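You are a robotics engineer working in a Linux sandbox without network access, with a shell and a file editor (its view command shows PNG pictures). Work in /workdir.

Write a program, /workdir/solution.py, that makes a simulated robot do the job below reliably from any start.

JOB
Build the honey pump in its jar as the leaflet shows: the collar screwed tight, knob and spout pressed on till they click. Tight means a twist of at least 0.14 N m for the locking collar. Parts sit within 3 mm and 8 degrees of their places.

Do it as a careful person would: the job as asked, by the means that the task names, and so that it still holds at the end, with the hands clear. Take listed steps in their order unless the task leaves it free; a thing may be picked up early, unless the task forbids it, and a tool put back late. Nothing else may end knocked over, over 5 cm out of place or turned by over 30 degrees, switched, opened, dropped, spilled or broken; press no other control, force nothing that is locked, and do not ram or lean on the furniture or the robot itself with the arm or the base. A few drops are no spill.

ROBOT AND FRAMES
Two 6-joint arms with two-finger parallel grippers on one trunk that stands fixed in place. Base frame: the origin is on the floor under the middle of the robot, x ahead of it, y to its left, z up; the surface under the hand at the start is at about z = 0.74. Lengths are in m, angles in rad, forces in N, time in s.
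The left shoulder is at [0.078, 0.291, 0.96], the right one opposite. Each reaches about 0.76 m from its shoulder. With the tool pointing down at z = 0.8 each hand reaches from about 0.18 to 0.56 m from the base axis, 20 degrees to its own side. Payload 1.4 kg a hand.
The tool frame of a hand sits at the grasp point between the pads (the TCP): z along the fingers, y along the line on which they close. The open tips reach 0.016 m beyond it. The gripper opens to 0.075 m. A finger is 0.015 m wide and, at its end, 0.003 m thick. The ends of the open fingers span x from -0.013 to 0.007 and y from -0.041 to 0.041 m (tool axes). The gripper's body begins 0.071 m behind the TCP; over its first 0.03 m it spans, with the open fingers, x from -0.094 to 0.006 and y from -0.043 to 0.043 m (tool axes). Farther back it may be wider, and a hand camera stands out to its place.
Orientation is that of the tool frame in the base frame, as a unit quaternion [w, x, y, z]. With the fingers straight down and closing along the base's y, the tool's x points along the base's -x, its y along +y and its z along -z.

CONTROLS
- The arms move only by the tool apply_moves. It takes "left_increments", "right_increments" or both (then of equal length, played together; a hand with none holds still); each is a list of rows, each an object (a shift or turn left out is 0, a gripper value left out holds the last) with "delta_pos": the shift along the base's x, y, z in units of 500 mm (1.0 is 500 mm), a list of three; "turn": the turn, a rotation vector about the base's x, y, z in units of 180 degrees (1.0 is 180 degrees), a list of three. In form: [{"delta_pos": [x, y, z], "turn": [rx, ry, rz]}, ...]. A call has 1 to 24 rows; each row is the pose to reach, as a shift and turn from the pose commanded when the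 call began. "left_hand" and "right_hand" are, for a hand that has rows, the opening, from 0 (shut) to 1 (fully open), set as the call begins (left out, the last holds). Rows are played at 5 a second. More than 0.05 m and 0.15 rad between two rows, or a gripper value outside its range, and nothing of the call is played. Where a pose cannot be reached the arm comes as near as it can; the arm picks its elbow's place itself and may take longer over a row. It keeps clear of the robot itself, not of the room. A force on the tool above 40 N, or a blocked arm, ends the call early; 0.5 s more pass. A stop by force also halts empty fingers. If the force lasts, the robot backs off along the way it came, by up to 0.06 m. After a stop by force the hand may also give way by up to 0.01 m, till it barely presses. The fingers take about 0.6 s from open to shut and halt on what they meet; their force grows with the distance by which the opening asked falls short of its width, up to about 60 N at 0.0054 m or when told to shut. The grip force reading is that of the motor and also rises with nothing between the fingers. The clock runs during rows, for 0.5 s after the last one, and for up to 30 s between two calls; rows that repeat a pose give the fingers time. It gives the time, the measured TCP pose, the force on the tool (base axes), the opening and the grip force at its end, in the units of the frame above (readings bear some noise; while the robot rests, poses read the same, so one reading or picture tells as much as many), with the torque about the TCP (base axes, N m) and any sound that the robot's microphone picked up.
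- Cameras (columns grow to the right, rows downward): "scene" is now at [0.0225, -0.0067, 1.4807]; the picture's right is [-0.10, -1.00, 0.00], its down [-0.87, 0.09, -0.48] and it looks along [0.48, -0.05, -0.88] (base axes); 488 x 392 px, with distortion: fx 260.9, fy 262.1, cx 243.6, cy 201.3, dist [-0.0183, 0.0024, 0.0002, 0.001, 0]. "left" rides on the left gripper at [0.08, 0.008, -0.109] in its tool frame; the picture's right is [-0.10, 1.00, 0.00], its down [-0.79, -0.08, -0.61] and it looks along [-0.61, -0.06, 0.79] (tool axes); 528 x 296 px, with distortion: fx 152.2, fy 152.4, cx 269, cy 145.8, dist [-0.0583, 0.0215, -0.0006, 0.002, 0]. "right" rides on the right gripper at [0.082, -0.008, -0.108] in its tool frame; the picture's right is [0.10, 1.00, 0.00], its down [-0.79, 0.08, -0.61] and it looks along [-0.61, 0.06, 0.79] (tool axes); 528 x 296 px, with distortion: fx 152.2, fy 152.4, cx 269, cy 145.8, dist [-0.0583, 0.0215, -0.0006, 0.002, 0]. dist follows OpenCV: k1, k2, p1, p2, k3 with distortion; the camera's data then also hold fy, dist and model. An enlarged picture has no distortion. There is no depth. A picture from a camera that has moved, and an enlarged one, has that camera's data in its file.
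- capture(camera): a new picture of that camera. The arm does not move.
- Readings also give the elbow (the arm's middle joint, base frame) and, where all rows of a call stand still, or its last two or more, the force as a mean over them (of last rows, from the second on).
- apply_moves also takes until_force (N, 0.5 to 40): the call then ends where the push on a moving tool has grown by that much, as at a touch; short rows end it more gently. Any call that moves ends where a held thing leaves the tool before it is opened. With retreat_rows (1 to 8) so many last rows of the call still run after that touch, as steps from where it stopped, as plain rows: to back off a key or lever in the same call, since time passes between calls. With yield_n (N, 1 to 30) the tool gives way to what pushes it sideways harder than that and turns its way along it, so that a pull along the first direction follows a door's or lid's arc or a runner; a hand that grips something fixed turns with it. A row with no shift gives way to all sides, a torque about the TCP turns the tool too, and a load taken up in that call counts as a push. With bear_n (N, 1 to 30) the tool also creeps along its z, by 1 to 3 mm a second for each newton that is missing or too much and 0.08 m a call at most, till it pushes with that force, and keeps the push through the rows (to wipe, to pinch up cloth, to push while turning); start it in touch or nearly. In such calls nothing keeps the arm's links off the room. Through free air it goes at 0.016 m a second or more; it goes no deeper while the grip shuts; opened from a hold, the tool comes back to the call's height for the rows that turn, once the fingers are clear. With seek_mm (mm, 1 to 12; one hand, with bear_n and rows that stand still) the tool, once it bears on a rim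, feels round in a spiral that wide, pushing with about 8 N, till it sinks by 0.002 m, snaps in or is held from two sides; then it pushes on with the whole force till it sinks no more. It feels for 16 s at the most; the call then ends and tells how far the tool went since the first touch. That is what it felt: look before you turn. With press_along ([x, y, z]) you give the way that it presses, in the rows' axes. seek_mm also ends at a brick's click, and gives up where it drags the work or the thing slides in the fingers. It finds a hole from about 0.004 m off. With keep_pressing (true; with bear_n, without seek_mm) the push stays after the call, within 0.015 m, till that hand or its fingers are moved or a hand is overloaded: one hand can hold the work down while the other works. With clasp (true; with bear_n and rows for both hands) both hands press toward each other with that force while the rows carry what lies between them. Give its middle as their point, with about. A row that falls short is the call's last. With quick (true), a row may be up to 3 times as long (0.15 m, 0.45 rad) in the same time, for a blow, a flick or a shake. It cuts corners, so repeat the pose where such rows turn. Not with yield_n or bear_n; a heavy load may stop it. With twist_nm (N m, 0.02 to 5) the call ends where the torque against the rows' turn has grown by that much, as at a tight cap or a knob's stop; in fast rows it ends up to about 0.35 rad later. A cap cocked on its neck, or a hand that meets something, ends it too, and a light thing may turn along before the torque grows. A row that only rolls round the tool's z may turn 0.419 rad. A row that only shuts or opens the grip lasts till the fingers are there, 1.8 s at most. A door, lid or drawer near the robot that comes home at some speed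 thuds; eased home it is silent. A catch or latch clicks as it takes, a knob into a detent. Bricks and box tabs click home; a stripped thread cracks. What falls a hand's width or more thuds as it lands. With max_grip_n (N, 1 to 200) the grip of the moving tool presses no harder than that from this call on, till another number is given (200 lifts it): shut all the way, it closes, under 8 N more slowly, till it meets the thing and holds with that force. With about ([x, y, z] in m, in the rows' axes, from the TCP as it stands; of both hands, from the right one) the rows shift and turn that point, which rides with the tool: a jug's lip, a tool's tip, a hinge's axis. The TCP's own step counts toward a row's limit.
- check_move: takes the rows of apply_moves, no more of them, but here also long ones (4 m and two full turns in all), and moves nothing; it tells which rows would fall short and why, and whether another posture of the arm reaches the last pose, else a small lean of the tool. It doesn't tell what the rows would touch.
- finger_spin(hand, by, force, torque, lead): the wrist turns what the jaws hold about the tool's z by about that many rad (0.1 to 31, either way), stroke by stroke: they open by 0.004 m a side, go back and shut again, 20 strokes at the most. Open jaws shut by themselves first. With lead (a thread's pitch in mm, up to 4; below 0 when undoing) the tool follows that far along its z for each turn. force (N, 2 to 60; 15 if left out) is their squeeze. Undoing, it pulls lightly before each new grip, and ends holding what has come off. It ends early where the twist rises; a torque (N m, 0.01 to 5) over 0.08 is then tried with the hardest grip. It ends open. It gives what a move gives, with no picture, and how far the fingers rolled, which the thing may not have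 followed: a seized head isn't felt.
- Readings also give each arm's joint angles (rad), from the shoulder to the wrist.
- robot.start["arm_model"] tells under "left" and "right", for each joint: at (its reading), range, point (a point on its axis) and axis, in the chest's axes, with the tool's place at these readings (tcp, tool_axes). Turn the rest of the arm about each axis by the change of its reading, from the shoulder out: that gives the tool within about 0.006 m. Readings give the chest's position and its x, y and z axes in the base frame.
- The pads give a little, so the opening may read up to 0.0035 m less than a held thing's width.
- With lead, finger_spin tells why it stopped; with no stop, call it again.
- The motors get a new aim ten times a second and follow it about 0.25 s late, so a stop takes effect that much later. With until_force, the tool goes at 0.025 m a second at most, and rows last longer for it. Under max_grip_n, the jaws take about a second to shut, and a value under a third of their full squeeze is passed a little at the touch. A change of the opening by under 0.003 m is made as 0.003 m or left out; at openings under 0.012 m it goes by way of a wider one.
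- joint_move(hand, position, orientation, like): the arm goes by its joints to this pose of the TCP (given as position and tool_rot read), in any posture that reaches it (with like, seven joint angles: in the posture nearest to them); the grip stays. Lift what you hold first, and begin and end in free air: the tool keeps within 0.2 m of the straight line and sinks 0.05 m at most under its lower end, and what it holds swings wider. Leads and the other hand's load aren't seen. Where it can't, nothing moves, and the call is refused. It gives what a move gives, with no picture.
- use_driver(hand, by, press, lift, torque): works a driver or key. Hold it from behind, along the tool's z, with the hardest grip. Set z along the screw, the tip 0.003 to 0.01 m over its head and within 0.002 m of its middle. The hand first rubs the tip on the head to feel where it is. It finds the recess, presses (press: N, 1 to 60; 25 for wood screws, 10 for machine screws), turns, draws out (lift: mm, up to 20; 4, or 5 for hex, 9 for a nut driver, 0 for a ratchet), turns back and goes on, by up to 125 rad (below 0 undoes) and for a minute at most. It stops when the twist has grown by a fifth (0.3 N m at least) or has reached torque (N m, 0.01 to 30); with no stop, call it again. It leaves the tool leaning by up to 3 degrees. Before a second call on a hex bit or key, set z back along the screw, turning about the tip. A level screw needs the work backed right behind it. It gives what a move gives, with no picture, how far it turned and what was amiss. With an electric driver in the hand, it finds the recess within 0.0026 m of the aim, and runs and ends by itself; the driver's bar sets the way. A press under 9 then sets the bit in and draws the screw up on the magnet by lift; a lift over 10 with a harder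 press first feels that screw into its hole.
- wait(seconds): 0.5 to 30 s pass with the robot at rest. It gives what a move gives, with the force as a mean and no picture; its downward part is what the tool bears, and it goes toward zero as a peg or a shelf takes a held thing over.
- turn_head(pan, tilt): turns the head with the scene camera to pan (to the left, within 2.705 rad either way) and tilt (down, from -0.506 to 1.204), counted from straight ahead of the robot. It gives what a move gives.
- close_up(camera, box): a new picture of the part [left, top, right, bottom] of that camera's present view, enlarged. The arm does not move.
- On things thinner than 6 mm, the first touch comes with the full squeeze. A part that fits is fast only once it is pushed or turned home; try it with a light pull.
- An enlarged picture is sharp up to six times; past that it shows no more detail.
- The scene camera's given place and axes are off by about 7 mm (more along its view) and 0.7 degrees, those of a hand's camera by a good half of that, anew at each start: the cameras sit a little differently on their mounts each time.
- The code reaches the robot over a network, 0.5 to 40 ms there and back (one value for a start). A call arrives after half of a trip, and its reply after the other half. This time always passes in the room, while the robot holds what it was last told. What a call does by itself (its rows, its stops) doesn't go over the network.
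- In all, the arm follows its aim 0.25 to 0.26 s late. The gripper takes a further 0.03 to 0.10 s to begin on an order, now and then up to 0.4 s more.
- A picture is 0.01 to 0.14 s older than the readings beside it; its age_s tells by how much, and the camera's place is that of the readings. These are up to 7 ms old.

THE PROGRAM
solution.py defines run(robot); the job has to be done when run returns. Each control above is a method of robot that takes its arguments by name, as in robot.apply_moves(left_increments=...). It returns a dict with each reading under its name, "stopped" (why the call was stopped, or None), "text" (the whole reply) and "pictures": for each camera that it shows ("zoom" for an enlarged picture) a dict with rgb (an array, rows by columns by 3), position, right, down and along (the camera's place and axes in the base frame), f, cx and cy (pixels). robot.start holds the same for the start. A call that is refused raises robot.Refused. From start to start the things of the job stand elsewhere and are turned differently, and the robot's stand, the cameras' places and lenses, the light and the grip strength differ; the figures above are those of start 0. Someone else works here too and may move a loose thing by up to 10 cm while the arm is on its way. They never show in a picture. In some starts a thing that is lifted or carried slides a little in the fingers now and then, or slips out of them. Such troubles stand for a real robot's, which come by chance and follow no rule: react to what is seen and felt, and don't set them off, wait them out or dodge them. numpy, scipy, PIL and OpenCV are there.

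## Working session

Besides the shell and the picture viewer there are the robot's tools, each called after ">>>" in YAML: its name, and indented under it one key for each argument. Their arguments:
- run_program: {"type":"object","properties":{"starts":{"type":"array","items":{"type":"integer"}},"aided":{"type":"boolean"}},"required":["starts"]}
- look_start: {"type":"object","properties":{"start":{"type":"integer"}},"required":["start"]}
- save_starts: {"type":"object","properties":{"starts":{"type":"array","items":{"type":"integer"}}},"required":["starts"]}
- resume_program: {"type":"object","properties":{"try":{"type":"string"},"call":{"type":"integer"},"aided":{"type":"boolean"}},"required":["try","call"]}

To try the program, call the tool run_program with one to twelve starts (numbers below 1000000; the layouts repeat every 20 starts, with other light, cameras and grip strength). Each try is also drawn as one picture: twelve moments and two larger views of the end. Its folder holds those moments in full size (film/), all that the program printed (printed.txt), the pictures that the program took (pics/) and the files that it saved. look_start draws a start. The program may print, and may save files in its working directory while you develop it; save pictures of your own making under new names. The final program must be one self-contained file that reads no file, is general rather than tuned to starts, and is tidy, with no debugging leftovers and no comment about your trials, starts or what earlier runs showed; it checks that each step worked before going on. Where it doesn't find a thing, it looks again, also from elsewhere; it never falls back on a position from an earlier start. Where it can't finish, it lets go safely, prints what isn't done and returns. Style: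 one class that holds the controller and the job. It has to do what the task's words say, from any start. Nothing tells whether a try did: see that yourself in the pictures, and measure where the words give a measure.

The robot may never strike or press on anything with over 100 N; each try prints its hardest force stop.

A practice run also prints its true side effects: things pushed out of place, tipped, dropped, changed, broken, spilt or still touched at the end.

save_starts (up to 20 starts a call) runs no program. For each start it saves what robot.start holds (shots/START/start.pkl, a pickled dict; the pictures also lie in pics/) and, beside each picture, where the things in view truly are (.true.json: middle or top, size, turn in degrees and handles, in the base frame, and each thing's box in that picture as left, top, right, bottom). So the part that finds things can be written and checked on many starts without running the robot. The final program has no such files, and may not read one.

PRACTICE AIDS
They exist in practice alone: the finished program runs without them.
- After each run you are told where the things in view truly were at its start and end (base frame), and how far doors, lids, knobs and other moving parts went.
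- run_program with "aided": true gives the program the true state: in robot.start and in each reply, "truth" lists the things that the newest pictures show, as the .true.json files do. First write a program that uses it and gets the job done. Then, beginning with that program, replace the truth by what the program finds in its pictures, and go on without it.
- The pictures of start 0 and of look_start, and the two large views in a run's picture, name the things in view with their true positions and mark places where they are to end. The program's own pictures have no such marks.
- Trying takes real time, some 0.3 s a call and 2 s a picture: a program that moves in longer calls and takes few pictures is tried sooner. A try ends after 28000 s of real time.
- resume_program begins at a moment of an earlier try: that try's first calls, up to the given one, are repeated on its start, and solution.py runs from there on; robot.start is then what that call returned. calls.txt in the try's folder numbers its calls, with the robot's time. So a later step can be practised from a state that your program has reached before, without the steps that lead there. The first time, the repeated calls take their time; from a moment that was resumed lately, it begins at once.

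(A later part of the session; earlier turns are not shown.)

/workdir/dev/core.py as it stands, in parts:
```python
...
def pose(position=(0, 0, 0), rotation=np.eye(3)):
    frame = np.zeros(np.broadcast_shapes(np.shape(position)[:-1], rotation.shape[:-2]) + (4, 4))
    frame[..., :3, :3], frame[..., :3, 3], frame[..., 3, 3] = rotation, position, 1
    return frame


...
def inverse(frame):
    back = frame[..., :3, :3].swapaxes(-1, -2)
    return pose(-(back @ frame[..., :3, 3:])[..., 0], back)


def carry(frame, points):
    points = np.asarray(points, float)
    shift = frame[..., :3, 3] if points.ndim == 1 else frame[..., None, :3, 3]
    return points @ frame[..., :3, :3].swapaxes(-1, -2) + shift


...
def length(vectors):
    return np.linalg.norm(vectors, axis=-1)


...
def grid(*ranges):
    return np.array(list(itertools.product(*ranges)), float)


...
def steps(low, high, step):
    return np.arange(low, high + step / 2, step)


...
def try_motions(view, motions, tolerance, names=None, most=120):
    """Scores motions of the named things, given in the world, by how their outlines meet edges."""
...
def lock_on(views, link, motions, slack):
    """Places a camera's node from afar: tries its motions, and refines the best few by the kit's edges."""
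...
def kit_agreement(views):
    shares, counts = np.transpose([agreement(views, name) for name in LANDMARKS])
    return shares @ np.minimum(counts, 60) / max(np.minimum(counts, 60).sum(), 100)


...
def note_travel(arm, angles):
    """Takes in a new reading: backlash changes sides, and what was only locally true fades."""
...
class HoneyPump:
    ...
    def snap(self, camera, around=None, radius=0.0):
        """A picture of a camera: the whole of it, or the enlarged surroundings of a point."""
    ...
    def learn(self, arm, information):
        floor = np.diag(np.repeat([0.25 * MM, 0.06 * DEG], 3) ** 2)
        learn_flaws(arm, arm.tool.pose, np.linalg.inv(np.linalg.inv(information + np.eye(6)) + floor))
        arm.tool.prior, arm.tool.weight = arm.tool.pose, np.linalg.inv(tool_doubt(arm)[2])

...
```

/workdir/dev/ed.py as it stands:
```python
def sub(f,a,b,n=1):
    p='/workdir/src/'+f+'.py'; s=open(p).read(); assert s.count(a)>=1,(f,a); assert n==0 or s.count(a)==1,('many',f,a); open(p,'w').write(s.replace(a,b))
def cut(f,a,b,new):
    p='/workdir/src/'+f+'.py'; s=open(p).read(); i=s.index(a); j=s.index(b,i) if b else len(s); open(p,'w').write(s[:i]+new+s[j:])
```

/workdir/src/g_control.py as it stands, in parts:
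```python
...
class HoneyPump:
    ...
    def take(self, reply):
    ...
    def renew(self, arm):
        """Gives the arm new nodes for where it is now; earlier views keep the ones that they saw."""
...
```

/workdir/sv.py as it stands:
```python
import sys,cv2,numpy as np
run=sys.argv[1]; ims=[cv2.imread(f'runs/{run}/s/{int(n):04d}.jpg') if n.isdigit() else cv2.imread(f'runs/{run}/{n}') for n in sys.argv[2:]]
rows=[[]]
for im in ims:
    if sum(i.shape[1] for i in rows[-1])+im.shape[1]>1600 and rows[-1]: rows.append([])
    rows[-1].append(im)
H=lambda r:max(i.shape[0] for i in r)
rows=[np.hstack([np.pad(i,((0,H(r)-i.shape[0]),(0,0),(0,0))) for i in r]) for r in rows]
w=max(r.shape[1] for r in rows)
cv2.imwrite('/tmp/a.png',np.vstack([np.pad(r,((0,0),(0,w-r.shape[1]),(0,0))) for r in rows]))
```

```bash
cd /workdir; ./lg 054_start68 640 704 200 | grep -v line_up; grep -h "measure knob\|measure ring" runs/05[14]_start*/log.txt | sed 's/  */ /g; s/\[ /[/g' | sed 's/.*agree/agree/' | head -70 | cut -c1-100
```

```text
[644] measure ring slip [-0.6 0.6 0.8 -0.2 0.9 0.1] at [-1. 22.1 186.9] [-0.9 -0.6] agree [0.67 0.62 0.67] host [-0.5 20.9 88.9] [0.01 -0.01 1.]
[652] measure ring slip [0.3 -0.1 -0.2 -0.1 -0.9 0.1] at [0.1 20.3 190.4] [0.1 0.9] agree [0.69 0.53 0.74] host [-0.5 20.9 92.1] [0. -0.01 1.]
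[654] in, offset [0.6 -1.4 -24.1] helpers 1
[661] watch ring 0.67 [-0.5 20.8 120.4] [0.01 -0. 1.] [0.66 0.66 0.68]
[661] DONE install_ring t=884
[669] confirm knob right 0.75 agree 0.69 1.2/-3 [0.1 -1.1 -0.6 -0.1 -1.6 -133.1]
[669] plan knob right [7.32 2.64] w 38.0 tilt 32 head 59 at [117.5 -11.1 -5.2] [0.49 -0.01 0.87] 19s
[673] confirm knob right 0.37 agree 0.35 1.2/-2 [0.1 -0.2 0.2 -1.7 -0.7 -0.1]
[680] grasp 38.0 -> 37.0 50N
[684] measure knob slip [-4.6 -0.7 0.2 -2.5 -3.2 3.] at [115.4 -10.3 34.8] [29.7 -4.1] agree [0.67 0.61]
[688] put knob right tilt 50 head -34 11.0 cost 2.5
[695] measure knob slip [0.1 0.5 0.7 2.2 2.8 -2.8] at [-3.3 21.2 196.] [4.6 1.] agree [0.73 0.75 0.] host [-0.6 21. 93.7] [-0.01 0. 1.]
[703] measure knob slip [-1.4 0.7 2.4 -0.8 -2.1 1.] at [1.3 20.2 184.1] [-2.7 0.2] agree [0.72 0.55 0.] host [-1.1 21.3 96.3] [-0.01 0.01 1.]
agree [0.73 0.72]
agree [0.63 0.49]
agree [0.59 0.29 0.3 ] host [-0.2 19.7 86.8] [-0.04 -0.03 1. ]
agree [0.61 0.3 0.32] host [0.6 20.1 87.8] [-0.06 -0.04 1. ]
agree [0.66 0.57]
agree [0.59 0.72 0.63] host [-0.1 19.1 84.5] [-0.01 0. 1. ]
agree [0.67 0.57 0.4 ] host [0. 19.2 84.5] [-0.01 -0. 1. ]
agree [0.89 0.21]
agree [0.89 0. ] host [0. 19.2 84.5] [-0.01 -0. 1. ]
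agree [0.86 0. ] host [0. 19.2 84.5] [-0.01 -0. 1. ]
agree [0.67 0. ]
agree [0.54 0.74] host [-0.4 19.1 84.8] [0. 0.01 1. ]
agree [0.55 0.4 ] host [-0.4 19.1 84.9] [0.01 0.01 1. ]
agree [0.53 0.57] host [-0.5 19.1 84.7] [0.01 0. 1. ]
agree [0.8 0.82]
agree [0.73 0.58 0.69] host [-0.2 19.6 84.5] [0. 0.01 1. ]
agree [0.74 0.64 0.63] host [-0.4 19.8 84.3] [-0. 0.01 1. ]
agree [0.68 0. ]
agree [0.63 0.74] host [0.5 20.2 83.8] [-0. 0.01 1. ]
agree [0.6 0.72] host [0.6 20.2 84.4] [-0.01 0. 1. ]
agree [0.81 0. ]
agree [0.72 0.66]
agree [0.8 0.79]
agree [0.65 0.61 0.87] host [1.1 20.9 83.9] [-0.01 -0. 1. ]
agree [0.63 0.61 0.81] host [1.1 20.7 84.4] [-0.01 -0. 1. ]
agree [0.65 0. ]
agree [0.57 0.54 0.94] host [0.5 20.5 83.3] [0. 0. 1.]
agree [0.57 0.58 0.6 ] host [0.3 20.6 83.8] [0. 0. 1.]
agree [0.7 0.7]
agree [0.66 0.56 0.81] host [0.8 20.6 83.5] [-0. -0. 1.]
agree [0.55 0.58 0.74] host [0.6 20.4 84.1] [-0. 0. 1.]
agree [0.75 0. ]
agree [0.74 0.6 0.89] host [-0.1 19.7 83.1] [-0. -0.01 1. ]
agree [0.74 0.56 0.69] host [-0. 19.7 83.5] [-0. -0.01 1. ]
agree [0.76 0. ]
agree [0.56 0.7 0.87] host [0.3 19.8 83.4] [0.01 0. 1. ]
agree [0.62 0.66 0.83] host [0.2 20. 83.8] [0.01 -0.01 1. ]
agree [0.61 0.69 0.67] host [0.1 19.8 83.7] [0.01 0. 1. ]
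agree [0.66 0. ]
agree [0.6 0.7 0.71] host [1.5 20.5 83.8] [-0.01 -0. 1. ]
agree [0.61 0.66 0.66] host [1. 20.6 83.3] [0. -0. 1.]
agree [0.76 0.57]
agree [0.62 0.66 0.8 ] host [1.4 19.9 83.7] [-0.01 -0. 1. ]
agree [0.61 0.74 0.67] host [1.5 20. 83.7] [-0.01 0. 1. ]
agree [0.68 0.73 0.62] host [1.6 19.8 82.7] [-0. 0. 1.]
agree [0.64 0.76 0.68] host [1.4 19.8 83.4] [-0.01 0.01 1. ]
agree [0.57 0.77]
agree [0.68 0.6 0.68] host [0.3 20.6 83.6] [-0.01 -0. 1. ]
agree [0.59 0.58 0.68] host [-0.3 20.8 86.1] [-0.01 0. 1. ]
agree [0.67 0.62 0.67] host [-0.5 20.9 88.9] [0.01 -0.01 1. ]
agree [0.69 0.53 0.74] host [-0.5 20.9 92.1] [0. -0.01 1. ]
agree [0.67 0.61]
agree [0.73 0.75 0. ] host [-0.6 21. 93.7] [-0.01 0. 1. ]
agree [0.72 0.55 0. ] host [-1.1 21.3 96.3] [-0.01 0.01 1. ]
agree [0.69 0.64 0. ] host [-1.8 21.5 99.9] [0.04 -0.02 1. ]
agree [0.65 0.68 0. ] host [-1.9 21.4 102. ] [0.02 0. 1. ]
agree [0.73 0.82]
agree [0.7 0.69 0.64] host [-0.8 20. 107.4] [0.01 0.01 1. ]
agree [0.61 0.67 0.52] host [-0.4 19.7 108. ] [0.01 0.02 1. ]
agree [0.62 0.93]
agree [0.63 0.72 0.84] host [0.2 20.4 83.5] [-0. 0. 1.]
agree [0.6 0.67 0.74] host [0.2 20.3 83.5] [-0. 0. 1.]
agree [0.77 0.78]
agree [0.63 0.62 0.82] host [-0. 20.5 84. ] [-0.01 0. 1. ]
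agree [0.66 0.59 0.53] host [-0.1 20.5 84. ] [0.01 -0.01 1. ]
agree [0.71 0.61 0.74] host [-0.5 20.5 84.3] [-0. 0. 1.]
agree [0.63 0.6 0.7 ] host [-0.4 20.6 83.3] [0. 0. 1.]
agree [0.74 0.64]
agree [0.74 0.72 0.78] host [0.6 19.8 84.4] [-0.01 0. 1. ]
agree [0.73 0.68 0.75] host [0.8 19.4 84.1] [-0.01 0. 1. ]
```

```bash
cd /workdir; ./lg 054_start68 797 900 170 | grep -v line_up | head -50
```

```text
[797] measure knob slip [-3.4 -0.2 0.8 0.4 -0.5 -0.4] at [-24.1 124.2 40.2] [1. -0.4] agree [0.73 0.82]
[801] put knob left tilt 45 head -60 11.0 cost 2.9
[808] measure knob slip [0.3 -0.3 -0.8 -0.5 -0. 0.5] at [-0.8 25.4 210.4] [-0.2 -0.4] agree [0.7 0.69 0.64] host [-0.8 20. 107.4] [0.01 0.01 1.]
[815] measure knob slip [-0.3 -0.2 0.9 -0.5 1.4 0.5] at [0.4 20.5 197.1] [0.2 -1.8] agree [0.61 0.67 0.52] host [-0.4 19.7 108.] [0.01 0.02 1.]
[817] in, offset [0.6 0.6 -13.8] helpers 1
[818] glide 10 [-1.7 4.2 -12.2] F [2.1, -1.4, 8.4] [-0.05, -0.12, -0.04]
[819] glide 13 [-1. 4.4 -12.8] F [0.5, -1.0, 11.1] [-0.05, -0.1, 0.0]
[820] !! ['stopped in row 3 (left hand): the arm was blocked; the commanded pose is now the measured one'] 
[821] glide 0.0 [-1.6 3.9 -10.8] F [0.9, -1.1, -1.5] [0.04, 0.03, 0.0]
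[829] watch knob 0.63 [1. 21. 160.3] [-0.02 -0.04 1.] [0.63 0.75 0.44]
[829] plan knob right [2.42 0.71] w 38.0 tilt 24 head 19 at [1. 21. 160.3] [-0.02 -0.04 1.] 0s
[835] watch knob 0.79 [1.5 20.1 158.1] [0.04 0.01 1.] [0.78 0.8]
[840] grasp 38.0 -> 36.6 52N
[841] glide 9 [-0.5 -3.5 -22.1] F [1.3, 1.3, 1.2] [0.06, -0.04, 0.02]
[842] glide 12 [-1.5 -3. -22.5] F [2.3, 0.4, 2.2] [0.04, -0.09, 0.05]
[843] glide 15 [-2.4 -3.7 -22.9] F [1.5, 0.7, 3.8] [0.04, -0.06, 0.01]
[844] glide 18 [-3.2 -3.3 -23.5] F [0.2, 0.0, 6.0] [0.02, -0.17, 0.01]
[845] glide 21 [-2.4 -2.6 -23.1] F [2.2, 0.3, 11.9] [0.02, -0.09, -0.02]
[846] !! ['heard: snap'] 
[846] glide 24 [-0.5 -2.2 -22.6] F [0.1, 0.3, 17.3] [0.03, -0.12, -0.01]
[852] watch knob 0.77 [0.9 20. 157.6] [0.04 0.02 1.] [0.74 0.82]
[852] DONE install_knob t=1119
[859] confirm spout right 0.23 agree 0.67 1.9/-1 [1.3 -2.7 -0.4 0.4 0.4 -1.1]
[859] plan spout right [7.67 2.11] w 25.0 tilt 30 head 59 at [-165.1 -216.9 11.6] [-33.3 -101.1 96.3] 15s
[863] confirm spout right 0.26 agree 0.72 1.7/1 [-0.3 -0.4 -0.1 -2.8 0.3 0.3]
[868] grasp 25.0 -> 23.8 51N
[872] measure spout slip [-0.7 1.3 -0.4 0.9 0.9 3.6] at [-160.7 -219. 59.] [-42.9 -38.] agree [0.73 0.53]
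[876] put spout right tilt 59 head 88 17.0 cost 4.6
[884] measure spout slip [-0.1 -1.6 0.4 -2.7 -1. -2.2] at [4. -28. 147.6] [-3.7 1.1] agree [0.53 0.58 0.69] host [0.6 -0.6 4.3] [0.1 -0.2 -1.8]
[893] measure spout slip [0. -0.2 -0.1 -0.2 -0.3 -0.3] at [-0.6 -26.5 130.9] [-0.4 0.1] agree [0.53 0.66 0.7] host [0.8 -0.6 4.2] [0.1 -0.2 -1.7]
[895] !! ['the right tool went since the first touch: [0.0009, -0.0003, -0.0113]', 'stopped in row 2 (right hand): it sank and bears again, or is held from two sides; the
[897] in, offset [1. 0. -13.1] helpers 1
[898] glide 8 [1.3 -0.2 2.6] F [-1.4, -0.5, 8.9] [-0.05, -0.03, 0.01]
[899] glide 11 [1.1 0.2 2.6] F [-1.5, -0.9, 10.4] [-0.06, -0.01, 0.01]
[900] glide 14 [1. 0.3 2.5] F [-1.9, -3.1, 14.7] [-0.04, 0.02, 0.03]
```

```bash
cd /workdir/dev; ls ../runs/054_start68/s | tr '\n' ' ' | tail -c 400; python3 sv.py 054_start68 644 695 723 2>&1 | tail -2; cat sv.py
```

```text
jpg 0428.jpg 0434.jpg 0441.jpg 0455.jpg 0459.jpg 0468.jpg 0477.jpg 0482.jpg 0488.jpg 0492.jpg 0496.jpg 0505.jpg 0596.jpg 0603.jpg 0607.jpg 0616.jpg 0627.jpg 0635.jpg 0644.jpg 0652.jpg 0661.jpg 0669.jpg 0673.jpg 0684.jpg 0695.jpg 0703.jpg 0716.jpg 0723.jpg 0750.jpg 0760.jpg 0784.jpg 0789.jpg 0797.jpg 0808.jpg 0815.jpg 0829.jpg 0835.jpg 0852.jpg 0859.jpg 0863.jpg 0872.jpg 0884.jpg 0893.jpg 0909.jpg 
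python3.13: can't open file '/workdir/dev/sv.py': [Errno 2] No such file or directorycat: sv.py: No such file or directory
```

```bash
cd /workdir; cat sv.py; python3 sv.py 054_start68 644 695 723
```

```text
import sys,cv2,numpy as np
run=sys.argv[1]; ims=[cv2.imread(f'runs/{run}/s/{int(n):04d}.jpg') if n.isdigit() else cv2.imread(f'runs/{run}/{n}') for n in sys.argv[2:]]
rows=[[]]
for im in ims:
    if sum(i.shape[1] for i in rows[-1])+im.shape[1]>1600 and rows[-1]: rows.append([])
    rows[-1].append(im)
H=lambda r:max(i.shape[0] for i in r)
rows=[np.hstack([np.pad(i,((0,H(r)-i.shape[0]),(0,0),(0,0))) for i in r]) for r in rows]
w=max(r.shape[1] for r in rows)
cv2.imwrite('/tmp/a.png',np.vstack([np.pad(r,((0,0),(0,w-r.shape[1]),(0,0))) for r in rows]))
```

View /tmp/a.png

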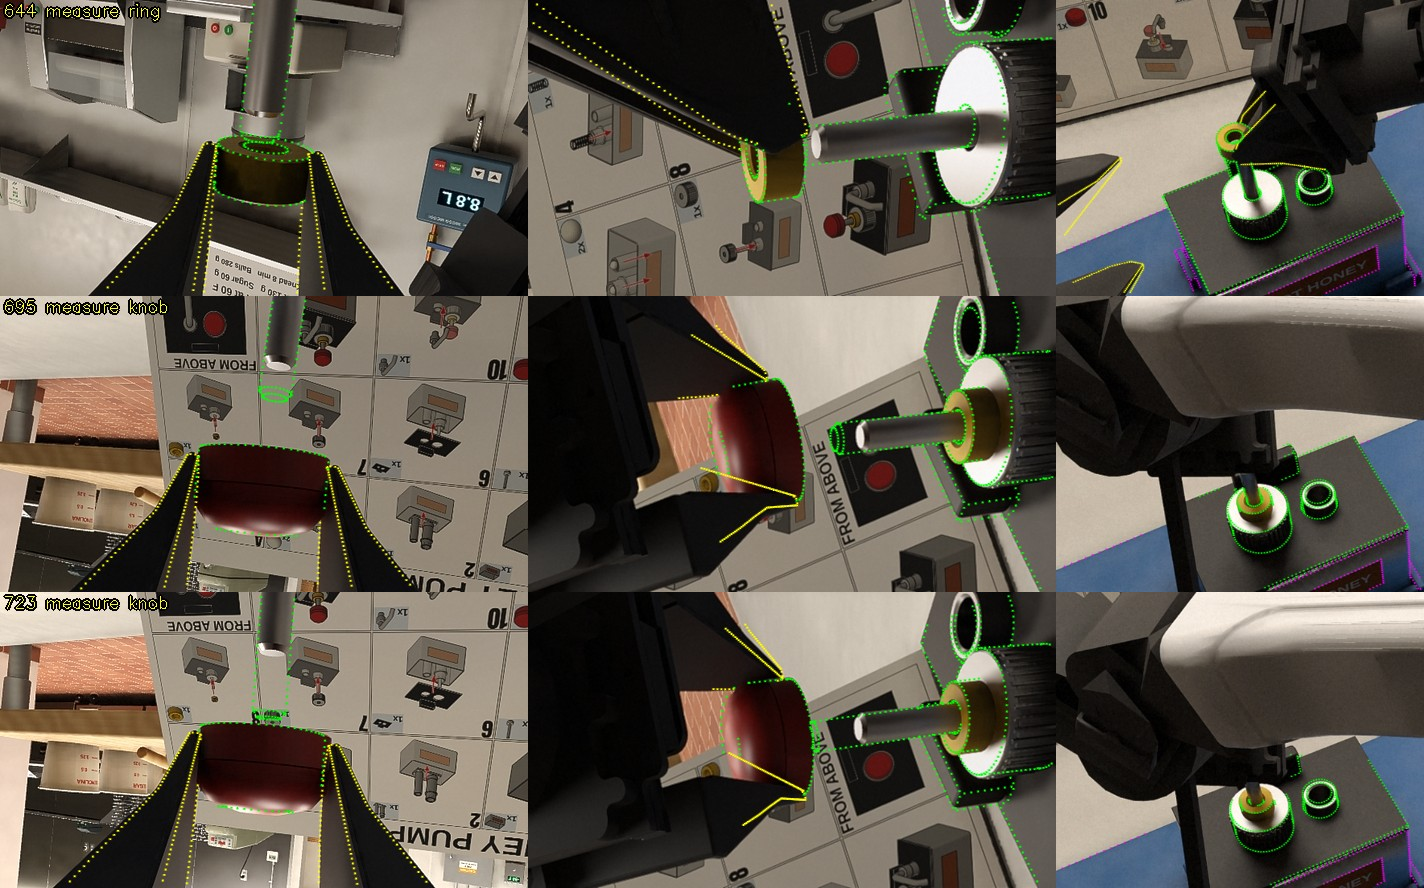

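```bash
cd /workdir; for p in body plunger lid collar ring knob spout; do echo -n "$p: "; grep -h "\] watch $p" runs/05[0-7]_start*/log.txt | awk '{printf "%s ",$4}' | tr ' ' '\n' | sort -n | tr '\n' ' '; echo; done; grep -h "\] watch" runs/05[0-7]_start*/log.txt | awk '$4<0.56' | sed 's/  */ /g; s/\[ /[/g' | cut -c1-120; grep -h "\] peer" runs/05[0-7]_start*/log.txt | awk '{for(i=1;i<=NF;i++) if($i=="ratio") printf "%s:%s ",substr($3,1,2),$(i+1)}'
```

```text
body: 0.06 0.36 0.57 0.62 0.62 0.62 0.62 0.63 0.63 0.63 0.64 0.64 0.65 0.67 0.67 0.67 0.69 0.69 0.70 0.70 0.71 
plunger: 0.12 0.15 0.56 0.61 0.61 0.61 0.62 0.64 0.64 0.66 0.66 0.67 0.68 0.69 0.71 0.71 0.72 0.73 
lid: 0.35 0.37 0.38 0.39 0.42 0.42 0.43 0.44 0.50 0.69 0.71 0.75 0.76 0.77 0.78 0.79 0.79 0.80 0.80 0.81 0.82 0.84 0.85 
collar: 0.47 0.51 0.53 0.61 0.61 0.63 0.65 0.65 0.68 0.68 0.68 0.68 0.68 0.69 0.69 0.69 0.69 0.69 0.70 0.72 0.72 0.73 0.73 0.76 0.83 
ring: 0.18 0.27 0.28 0.63 0.66 0.67 0.67 0.68 0.68 0.71 0.71 0.73 0.73 0.76 
knob: 0.07 0.14 0.21 0.58 0.63 0.64 0.67 0.69 0.70 0.71 0.72 0.72 0.77 0.78 0.79 0.86 
spout: 0.30 0.40 0.40 0.44 0.54 0.60 0.61 0.63 0.63 0.65 0.65 0.65 0.66 0.69 0.69 
[233] watch plunger 0.12 nowhere [0.19 0.06]
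[1167] watch spout 0.30 [-23.1 14. 13.5] [-86.5 -71.5 54.5] [0.19 0.51]
[539] watch collar 0.51 [-1.1 18.1 100.7] [-0.01 -0. 1. ] [0.6 0.28 0.7 ]
[737] watch ring 0.28 nowhere [0.28 0.28]
[795] watch ring 0.18 nowhere [0.27 0.15 0.1 ]
[801] watch ring 0.27 nowhere [0.23 0.31]
[567] watch knob 0.14 nowhere [0.16 0.12]
[760] watch spout 0.54 [0.3 -26.3 109.7] [0.3 -3.2 -1. ] [0.57 0.51 0.54]
[767] watch spout 0.44 [1.2 -26.3 110. ] [-0.7 -4.7 -0.4] [0.45 0.39]
[269] watch plunger 0.15 nowhere [0.19 0.11]
[1002] watch spout 0.40 [-2. -25.3 109.8] [1.4 3.7 -5.9] [0.26 0.34 0.58]
[1011] watch spout 0.40 [-1.8 -23.7 106.6] [-1.3 3.4 -5.8] [0.4 0. ]
[258] watch body 0.06 nowhere [0.08 0.04]
[505] watch collar 0.47 [0.9 21.2 101.8] [-0.01 -0.01 1. ] [0.8 0.01]
[750] watch knob 0.21 nowhere [0.19 0.24 0. ]
[760] watch knob 0.07 nowhere [0.08 0.05]
[704] watch collar 0.53 [0.4 20.8 94.6] [0.01 0.01 1. ] [0.47 0.58]
[404] watch lid 0.43 [1. 0.3 86.5] [0.5 1.8 0.1] [0.52 0.35]
[408] watch lid 0.37 [0.8 0.8 83.1] [2.2 3.9 2.6] [0.4 0.34]
[415] watch lid 0.35 [0.3 -0.9 86.5] [2.7 -0.3 -0.7] [0.38 0.34]
[426] watch lid 0.42 [0.2 0.1 87.2] [0.5 -0.5 0.4] [0.45 0.38]
[430] watch lid 0.42 [0.8 0.1 87. ] [0.7 2. 0.3] [0.47 0.38]
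[435] watch lid 0.50 [0.5 -0.8 84.7] [-0.1 1.9 0. ] [0.58 0.39]
[460] watch lid 0.39 [0.2 -0.5 84.5] [1.3 3. -0.4] [0.44 0.32]
[464] watch lid 0.44 [1.5 0.1 86.7] [0.3 0.9 0.1] [0.51 0.37]
[471] watch lid 0.38 [-0.7 -0.7 86.9] [-0.2 -0.3 -0.1] [0.56 0.35]
[132] watch body 0.36 [0.9 -1.4 6.3] [0. 0. 0.1] [0.36 0. ]
fi:0.15 se:0.13 sp:0.07 fi:0.15 se:0.12 sp:0.11 fi:0.15 se:0.12 fi:0.19 se:0.13 sp:0.09 fi:0.15 se:0.16 sp:0.13 fi:0.14 se:0.10 sp:0.06 fi:0.14 se:0.08 sp:0.08 fi:0.19 se:0.11 sp:0.06 fi:0.18 se:0.12 sp:0.11 fi:0.14 se:0.11 sp:0.09 fi:0.13 se:0.12 sp:0.11 fi:0.19 se:0.11 sp:0.09 fi:0.50 fi:0.12 se:0.10 sp:0.07 fi:0.16 se:0.09 sp:0.12 fi:0.15 se:0.09 sp:0.13 fi:0.12 se:0.13 sp:0.08 fi:0.17 se:0.15 sp:0.19 fi:0.23 se:0.12 sp:0.10 
```

```bash
cd /workdir/dev; cat ed.py; cat > /tmp/e1.py <<'EOF'
import sys; sys.path.insert(0,'/workdir/dev')
from ed import sub, cut
cut('e_arm','FLAW_MEAN =','\n\ndef links',
'''FLAW_MEAN = np.ravel([[0.007, 0, -0.006, 0, -0.021, 0], [0] * 6, [0] * 6,
                      [0, 0.001, 0, 0.0045, 0.006, 0], [BACKLASH] * 6, [0] * 6])
FLAW_SPREAD = np.ravel([[0.02, 0.02, 0.008, 0.008, 0.01, 0.016], [0.001] * 3 + [0.007] * 3,
                        [0.012, 0.014, 0.014, 0.05, 0.05, 0.05], [1e-4, 0.001, 0.0015, 0.004, 0.006, 0.001],
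                        [0.0007] * 6, [0.001, 0.001, 0.001, 0.002, 0.002, 0.002]])
''')
# looking
cut('h_look','    def place_hand','    def learn(',
'''    def place_camera(self, arm, view):
        """Places a hand's camera on the hand by the fingers in its pictures."""
        shifts, tool, fingers = pose(grid(*[steps(-10, 10, 1) * MM] * 3)), arm.tool.pose, [arm.name + " finger"]
        views = [view, self.snap(arm, carry(tool, -0.012 * Z), 0.035)]
        scores = sum(try_motions(each, tool @ shifts @ inverse(tool), 2.0, fingers) for each in views)
        arm.mount.pose = inverse(shifts[scores.argmax()]) @ arm.mount.prior
        fit(views, [arm.mount], np.array([2, 1, 0.5, 0]) * MM, fingers)

    def place_hand(self, arm, view):
        """Places a hand by a whole picture of its camera; tells whether the picture bears that out.

        The hand is sought widely the first time, and whenever the kit doesn't show where it should.
        """
        reckoned, doubt = arm.tool.pose, np.sqrt(np.diag(np.linalg.inv(arm.tool.weight)))
        slack = np.clip(2 * length(doubt[:3]) + 0.4 * length(doubt[3:]), 2 * MM, 10 * MM)
        fit([view], [arm.tool], slack * np.array([1, 0.6, 0.3, 0]), LANDMARKS)
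        nearby, score = arm.tool.pose, kit_agreement([view]) * arm.placed
        if score > 0.45:
            return True
        turns = pose(rotation=rot(grid(*[steps(-12, 12, 1) * DEG] * 2, steps(-7.5, 7.5, 2.5) * DEG)))
        motions, eye = pose(np.outer((-0.015, 0, 0.015), Z))[:, None] @ turns, pose(arm.mount.pose[:3, 3])
        weight, looser = arm.tool.weight, 16 if arm.placed else 1
        arm.tool.pose, arm.tool.weight = reckoned, weight / looser
        if lock_on([view], arm.tool, eye @ motions.reshape(-1, 4, 4) @ inverse(eye), 10 * MM) > max(0.4, score + 0.15):
            arm.placed, arm.doubt = True, arm.doubt * looser
            return True
        arm.tool.pose, arm.tool.weight = nearby if score > 0.3 else reckoned, weight
        if not arm.placed:
            raise RuntimeError(f"the {arm.name} camera did not make out the kit")
        return score > 0.3

    def look(self, arm, around, radius):
        """A whole and an enlarged picture of a hand's camera, with the hand placed by them."""
        if self.swaying:
            self.take(self.robot.wait(seconds=0.7))
            self.swaying = False
        views = [self.snap(arm)]
        if not arm.placed:
            self.place_camera(arm, views[0])
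        sure = self.place_hand(arm, views[0])
        views.append(self.snap(arm, around, radius))
        if sure:
            self.learn(arm, fit(views, [arm.tool], (1.5 * MM, 0.7 * MM, 0), LANDMARKS))
        return views

''')
sub('g_control','        self.clicked = False\n','        self.clicked = self.swaying = False\n')
sub('g_control','''                note_travel(arm, angles)
                self.renew(arm)
''','''                self.swaying |= np.abs(angles - arm.angles).max() > 0.05
                note_travel(arm, angles)
                self.renew(arm)
''')
EOF
python3 /tmp/e1.py; grep -n "def take" -A14 ../src/g_control.py; cat drifts.py | head -40
```

```text
def sub(f,a,b,n=1):
    p='/workdir/src/'+f+'.py'; s=open(p).read(); assert s.count(a)>=1,(f,a); assert n==0 or s.count(a)==1,('many',f,a); open(p,'w').write(s.replace(a,b))
def cut(f,a,b,new):
    p='/workdir/src/'+f+'.py'; s=open(p).read(); i=s.index(a); j=s.index(b,i) if b else len(s); open(p,'w').write(s[:i]+new+s[j:])
39:    def take(self, reply):
40-        self.reply = reply
41-        self.clicked |= re.search("heard:.*(snap|click)", reply["text"]) is not None
42-        for arm in self.arms:
43-            angles = joint_angles(inverse(arm.shoulder) @ self.told_tool(arm.name))
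44-            moved = length(tool_at(angles)[:3, 3] - tool_at(arm.angles)[:3, 3]) > 0.15 * MM
45-            width, arm.width = arm.width, reply[arm.name + "_width"]
46-            if moved or abs(width - arm.width) > 0.15 * MM or np.abs(angles - arm.angles).max() > 0.004:
47-                self.swaying |= np.abs(angles - arm.angles).max() > 0.05
48-                note_travel(arm, angles)
49-                self.renew(arm)
50-
51-    def renew(self, arm):
52-        """Gives the arm new nodes for where it is now; earlier views keep the ones that they saw."""
53-        tool, _, doubt = tool_doubt(arm)
import sys; sys.path.insert(0,'/workdir/dev')
from job import *
def told(r,h): return pose(r[h+'_position'],Rotation.from_quat(np.roll(r[h+'_tool_rot'],-1)).as_matrix())
lim=float(sys.argv[2]) if len(sys.argv)>2 else 0.6
for k,(n,kw,r) in enumerate(tape_of(sys.argv[1])):
    if 'left_position' in r: last=r
    if k==0: M={h:inverse(told(r,h))@told_camera(r['pictures'][h]) for h in SIDES}; continue
    h=kw.get('camera')
    if h in SIDES:
        p=list(r['pictures'].values())[0]; T=told(last,h); C=told_camera(p)
        if n=='capture':
            sh=pose((0.06,0.3*SIDES[h],0.96)); dq=joint_angles(inverse(sh)@C@inverse(M[h]))-joint_angles(inverse(sh)@T)
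        d=(C[:3,3]-(T@M[h])[:3,3])/MM
        if length(d)>lim: print(k,n,h,d.round(1),dq.round(3) if n=='capture' else '',joint_angles(inverse(sh)@T).round(2) if n=='capture' else '', p.get('age_s'))
```

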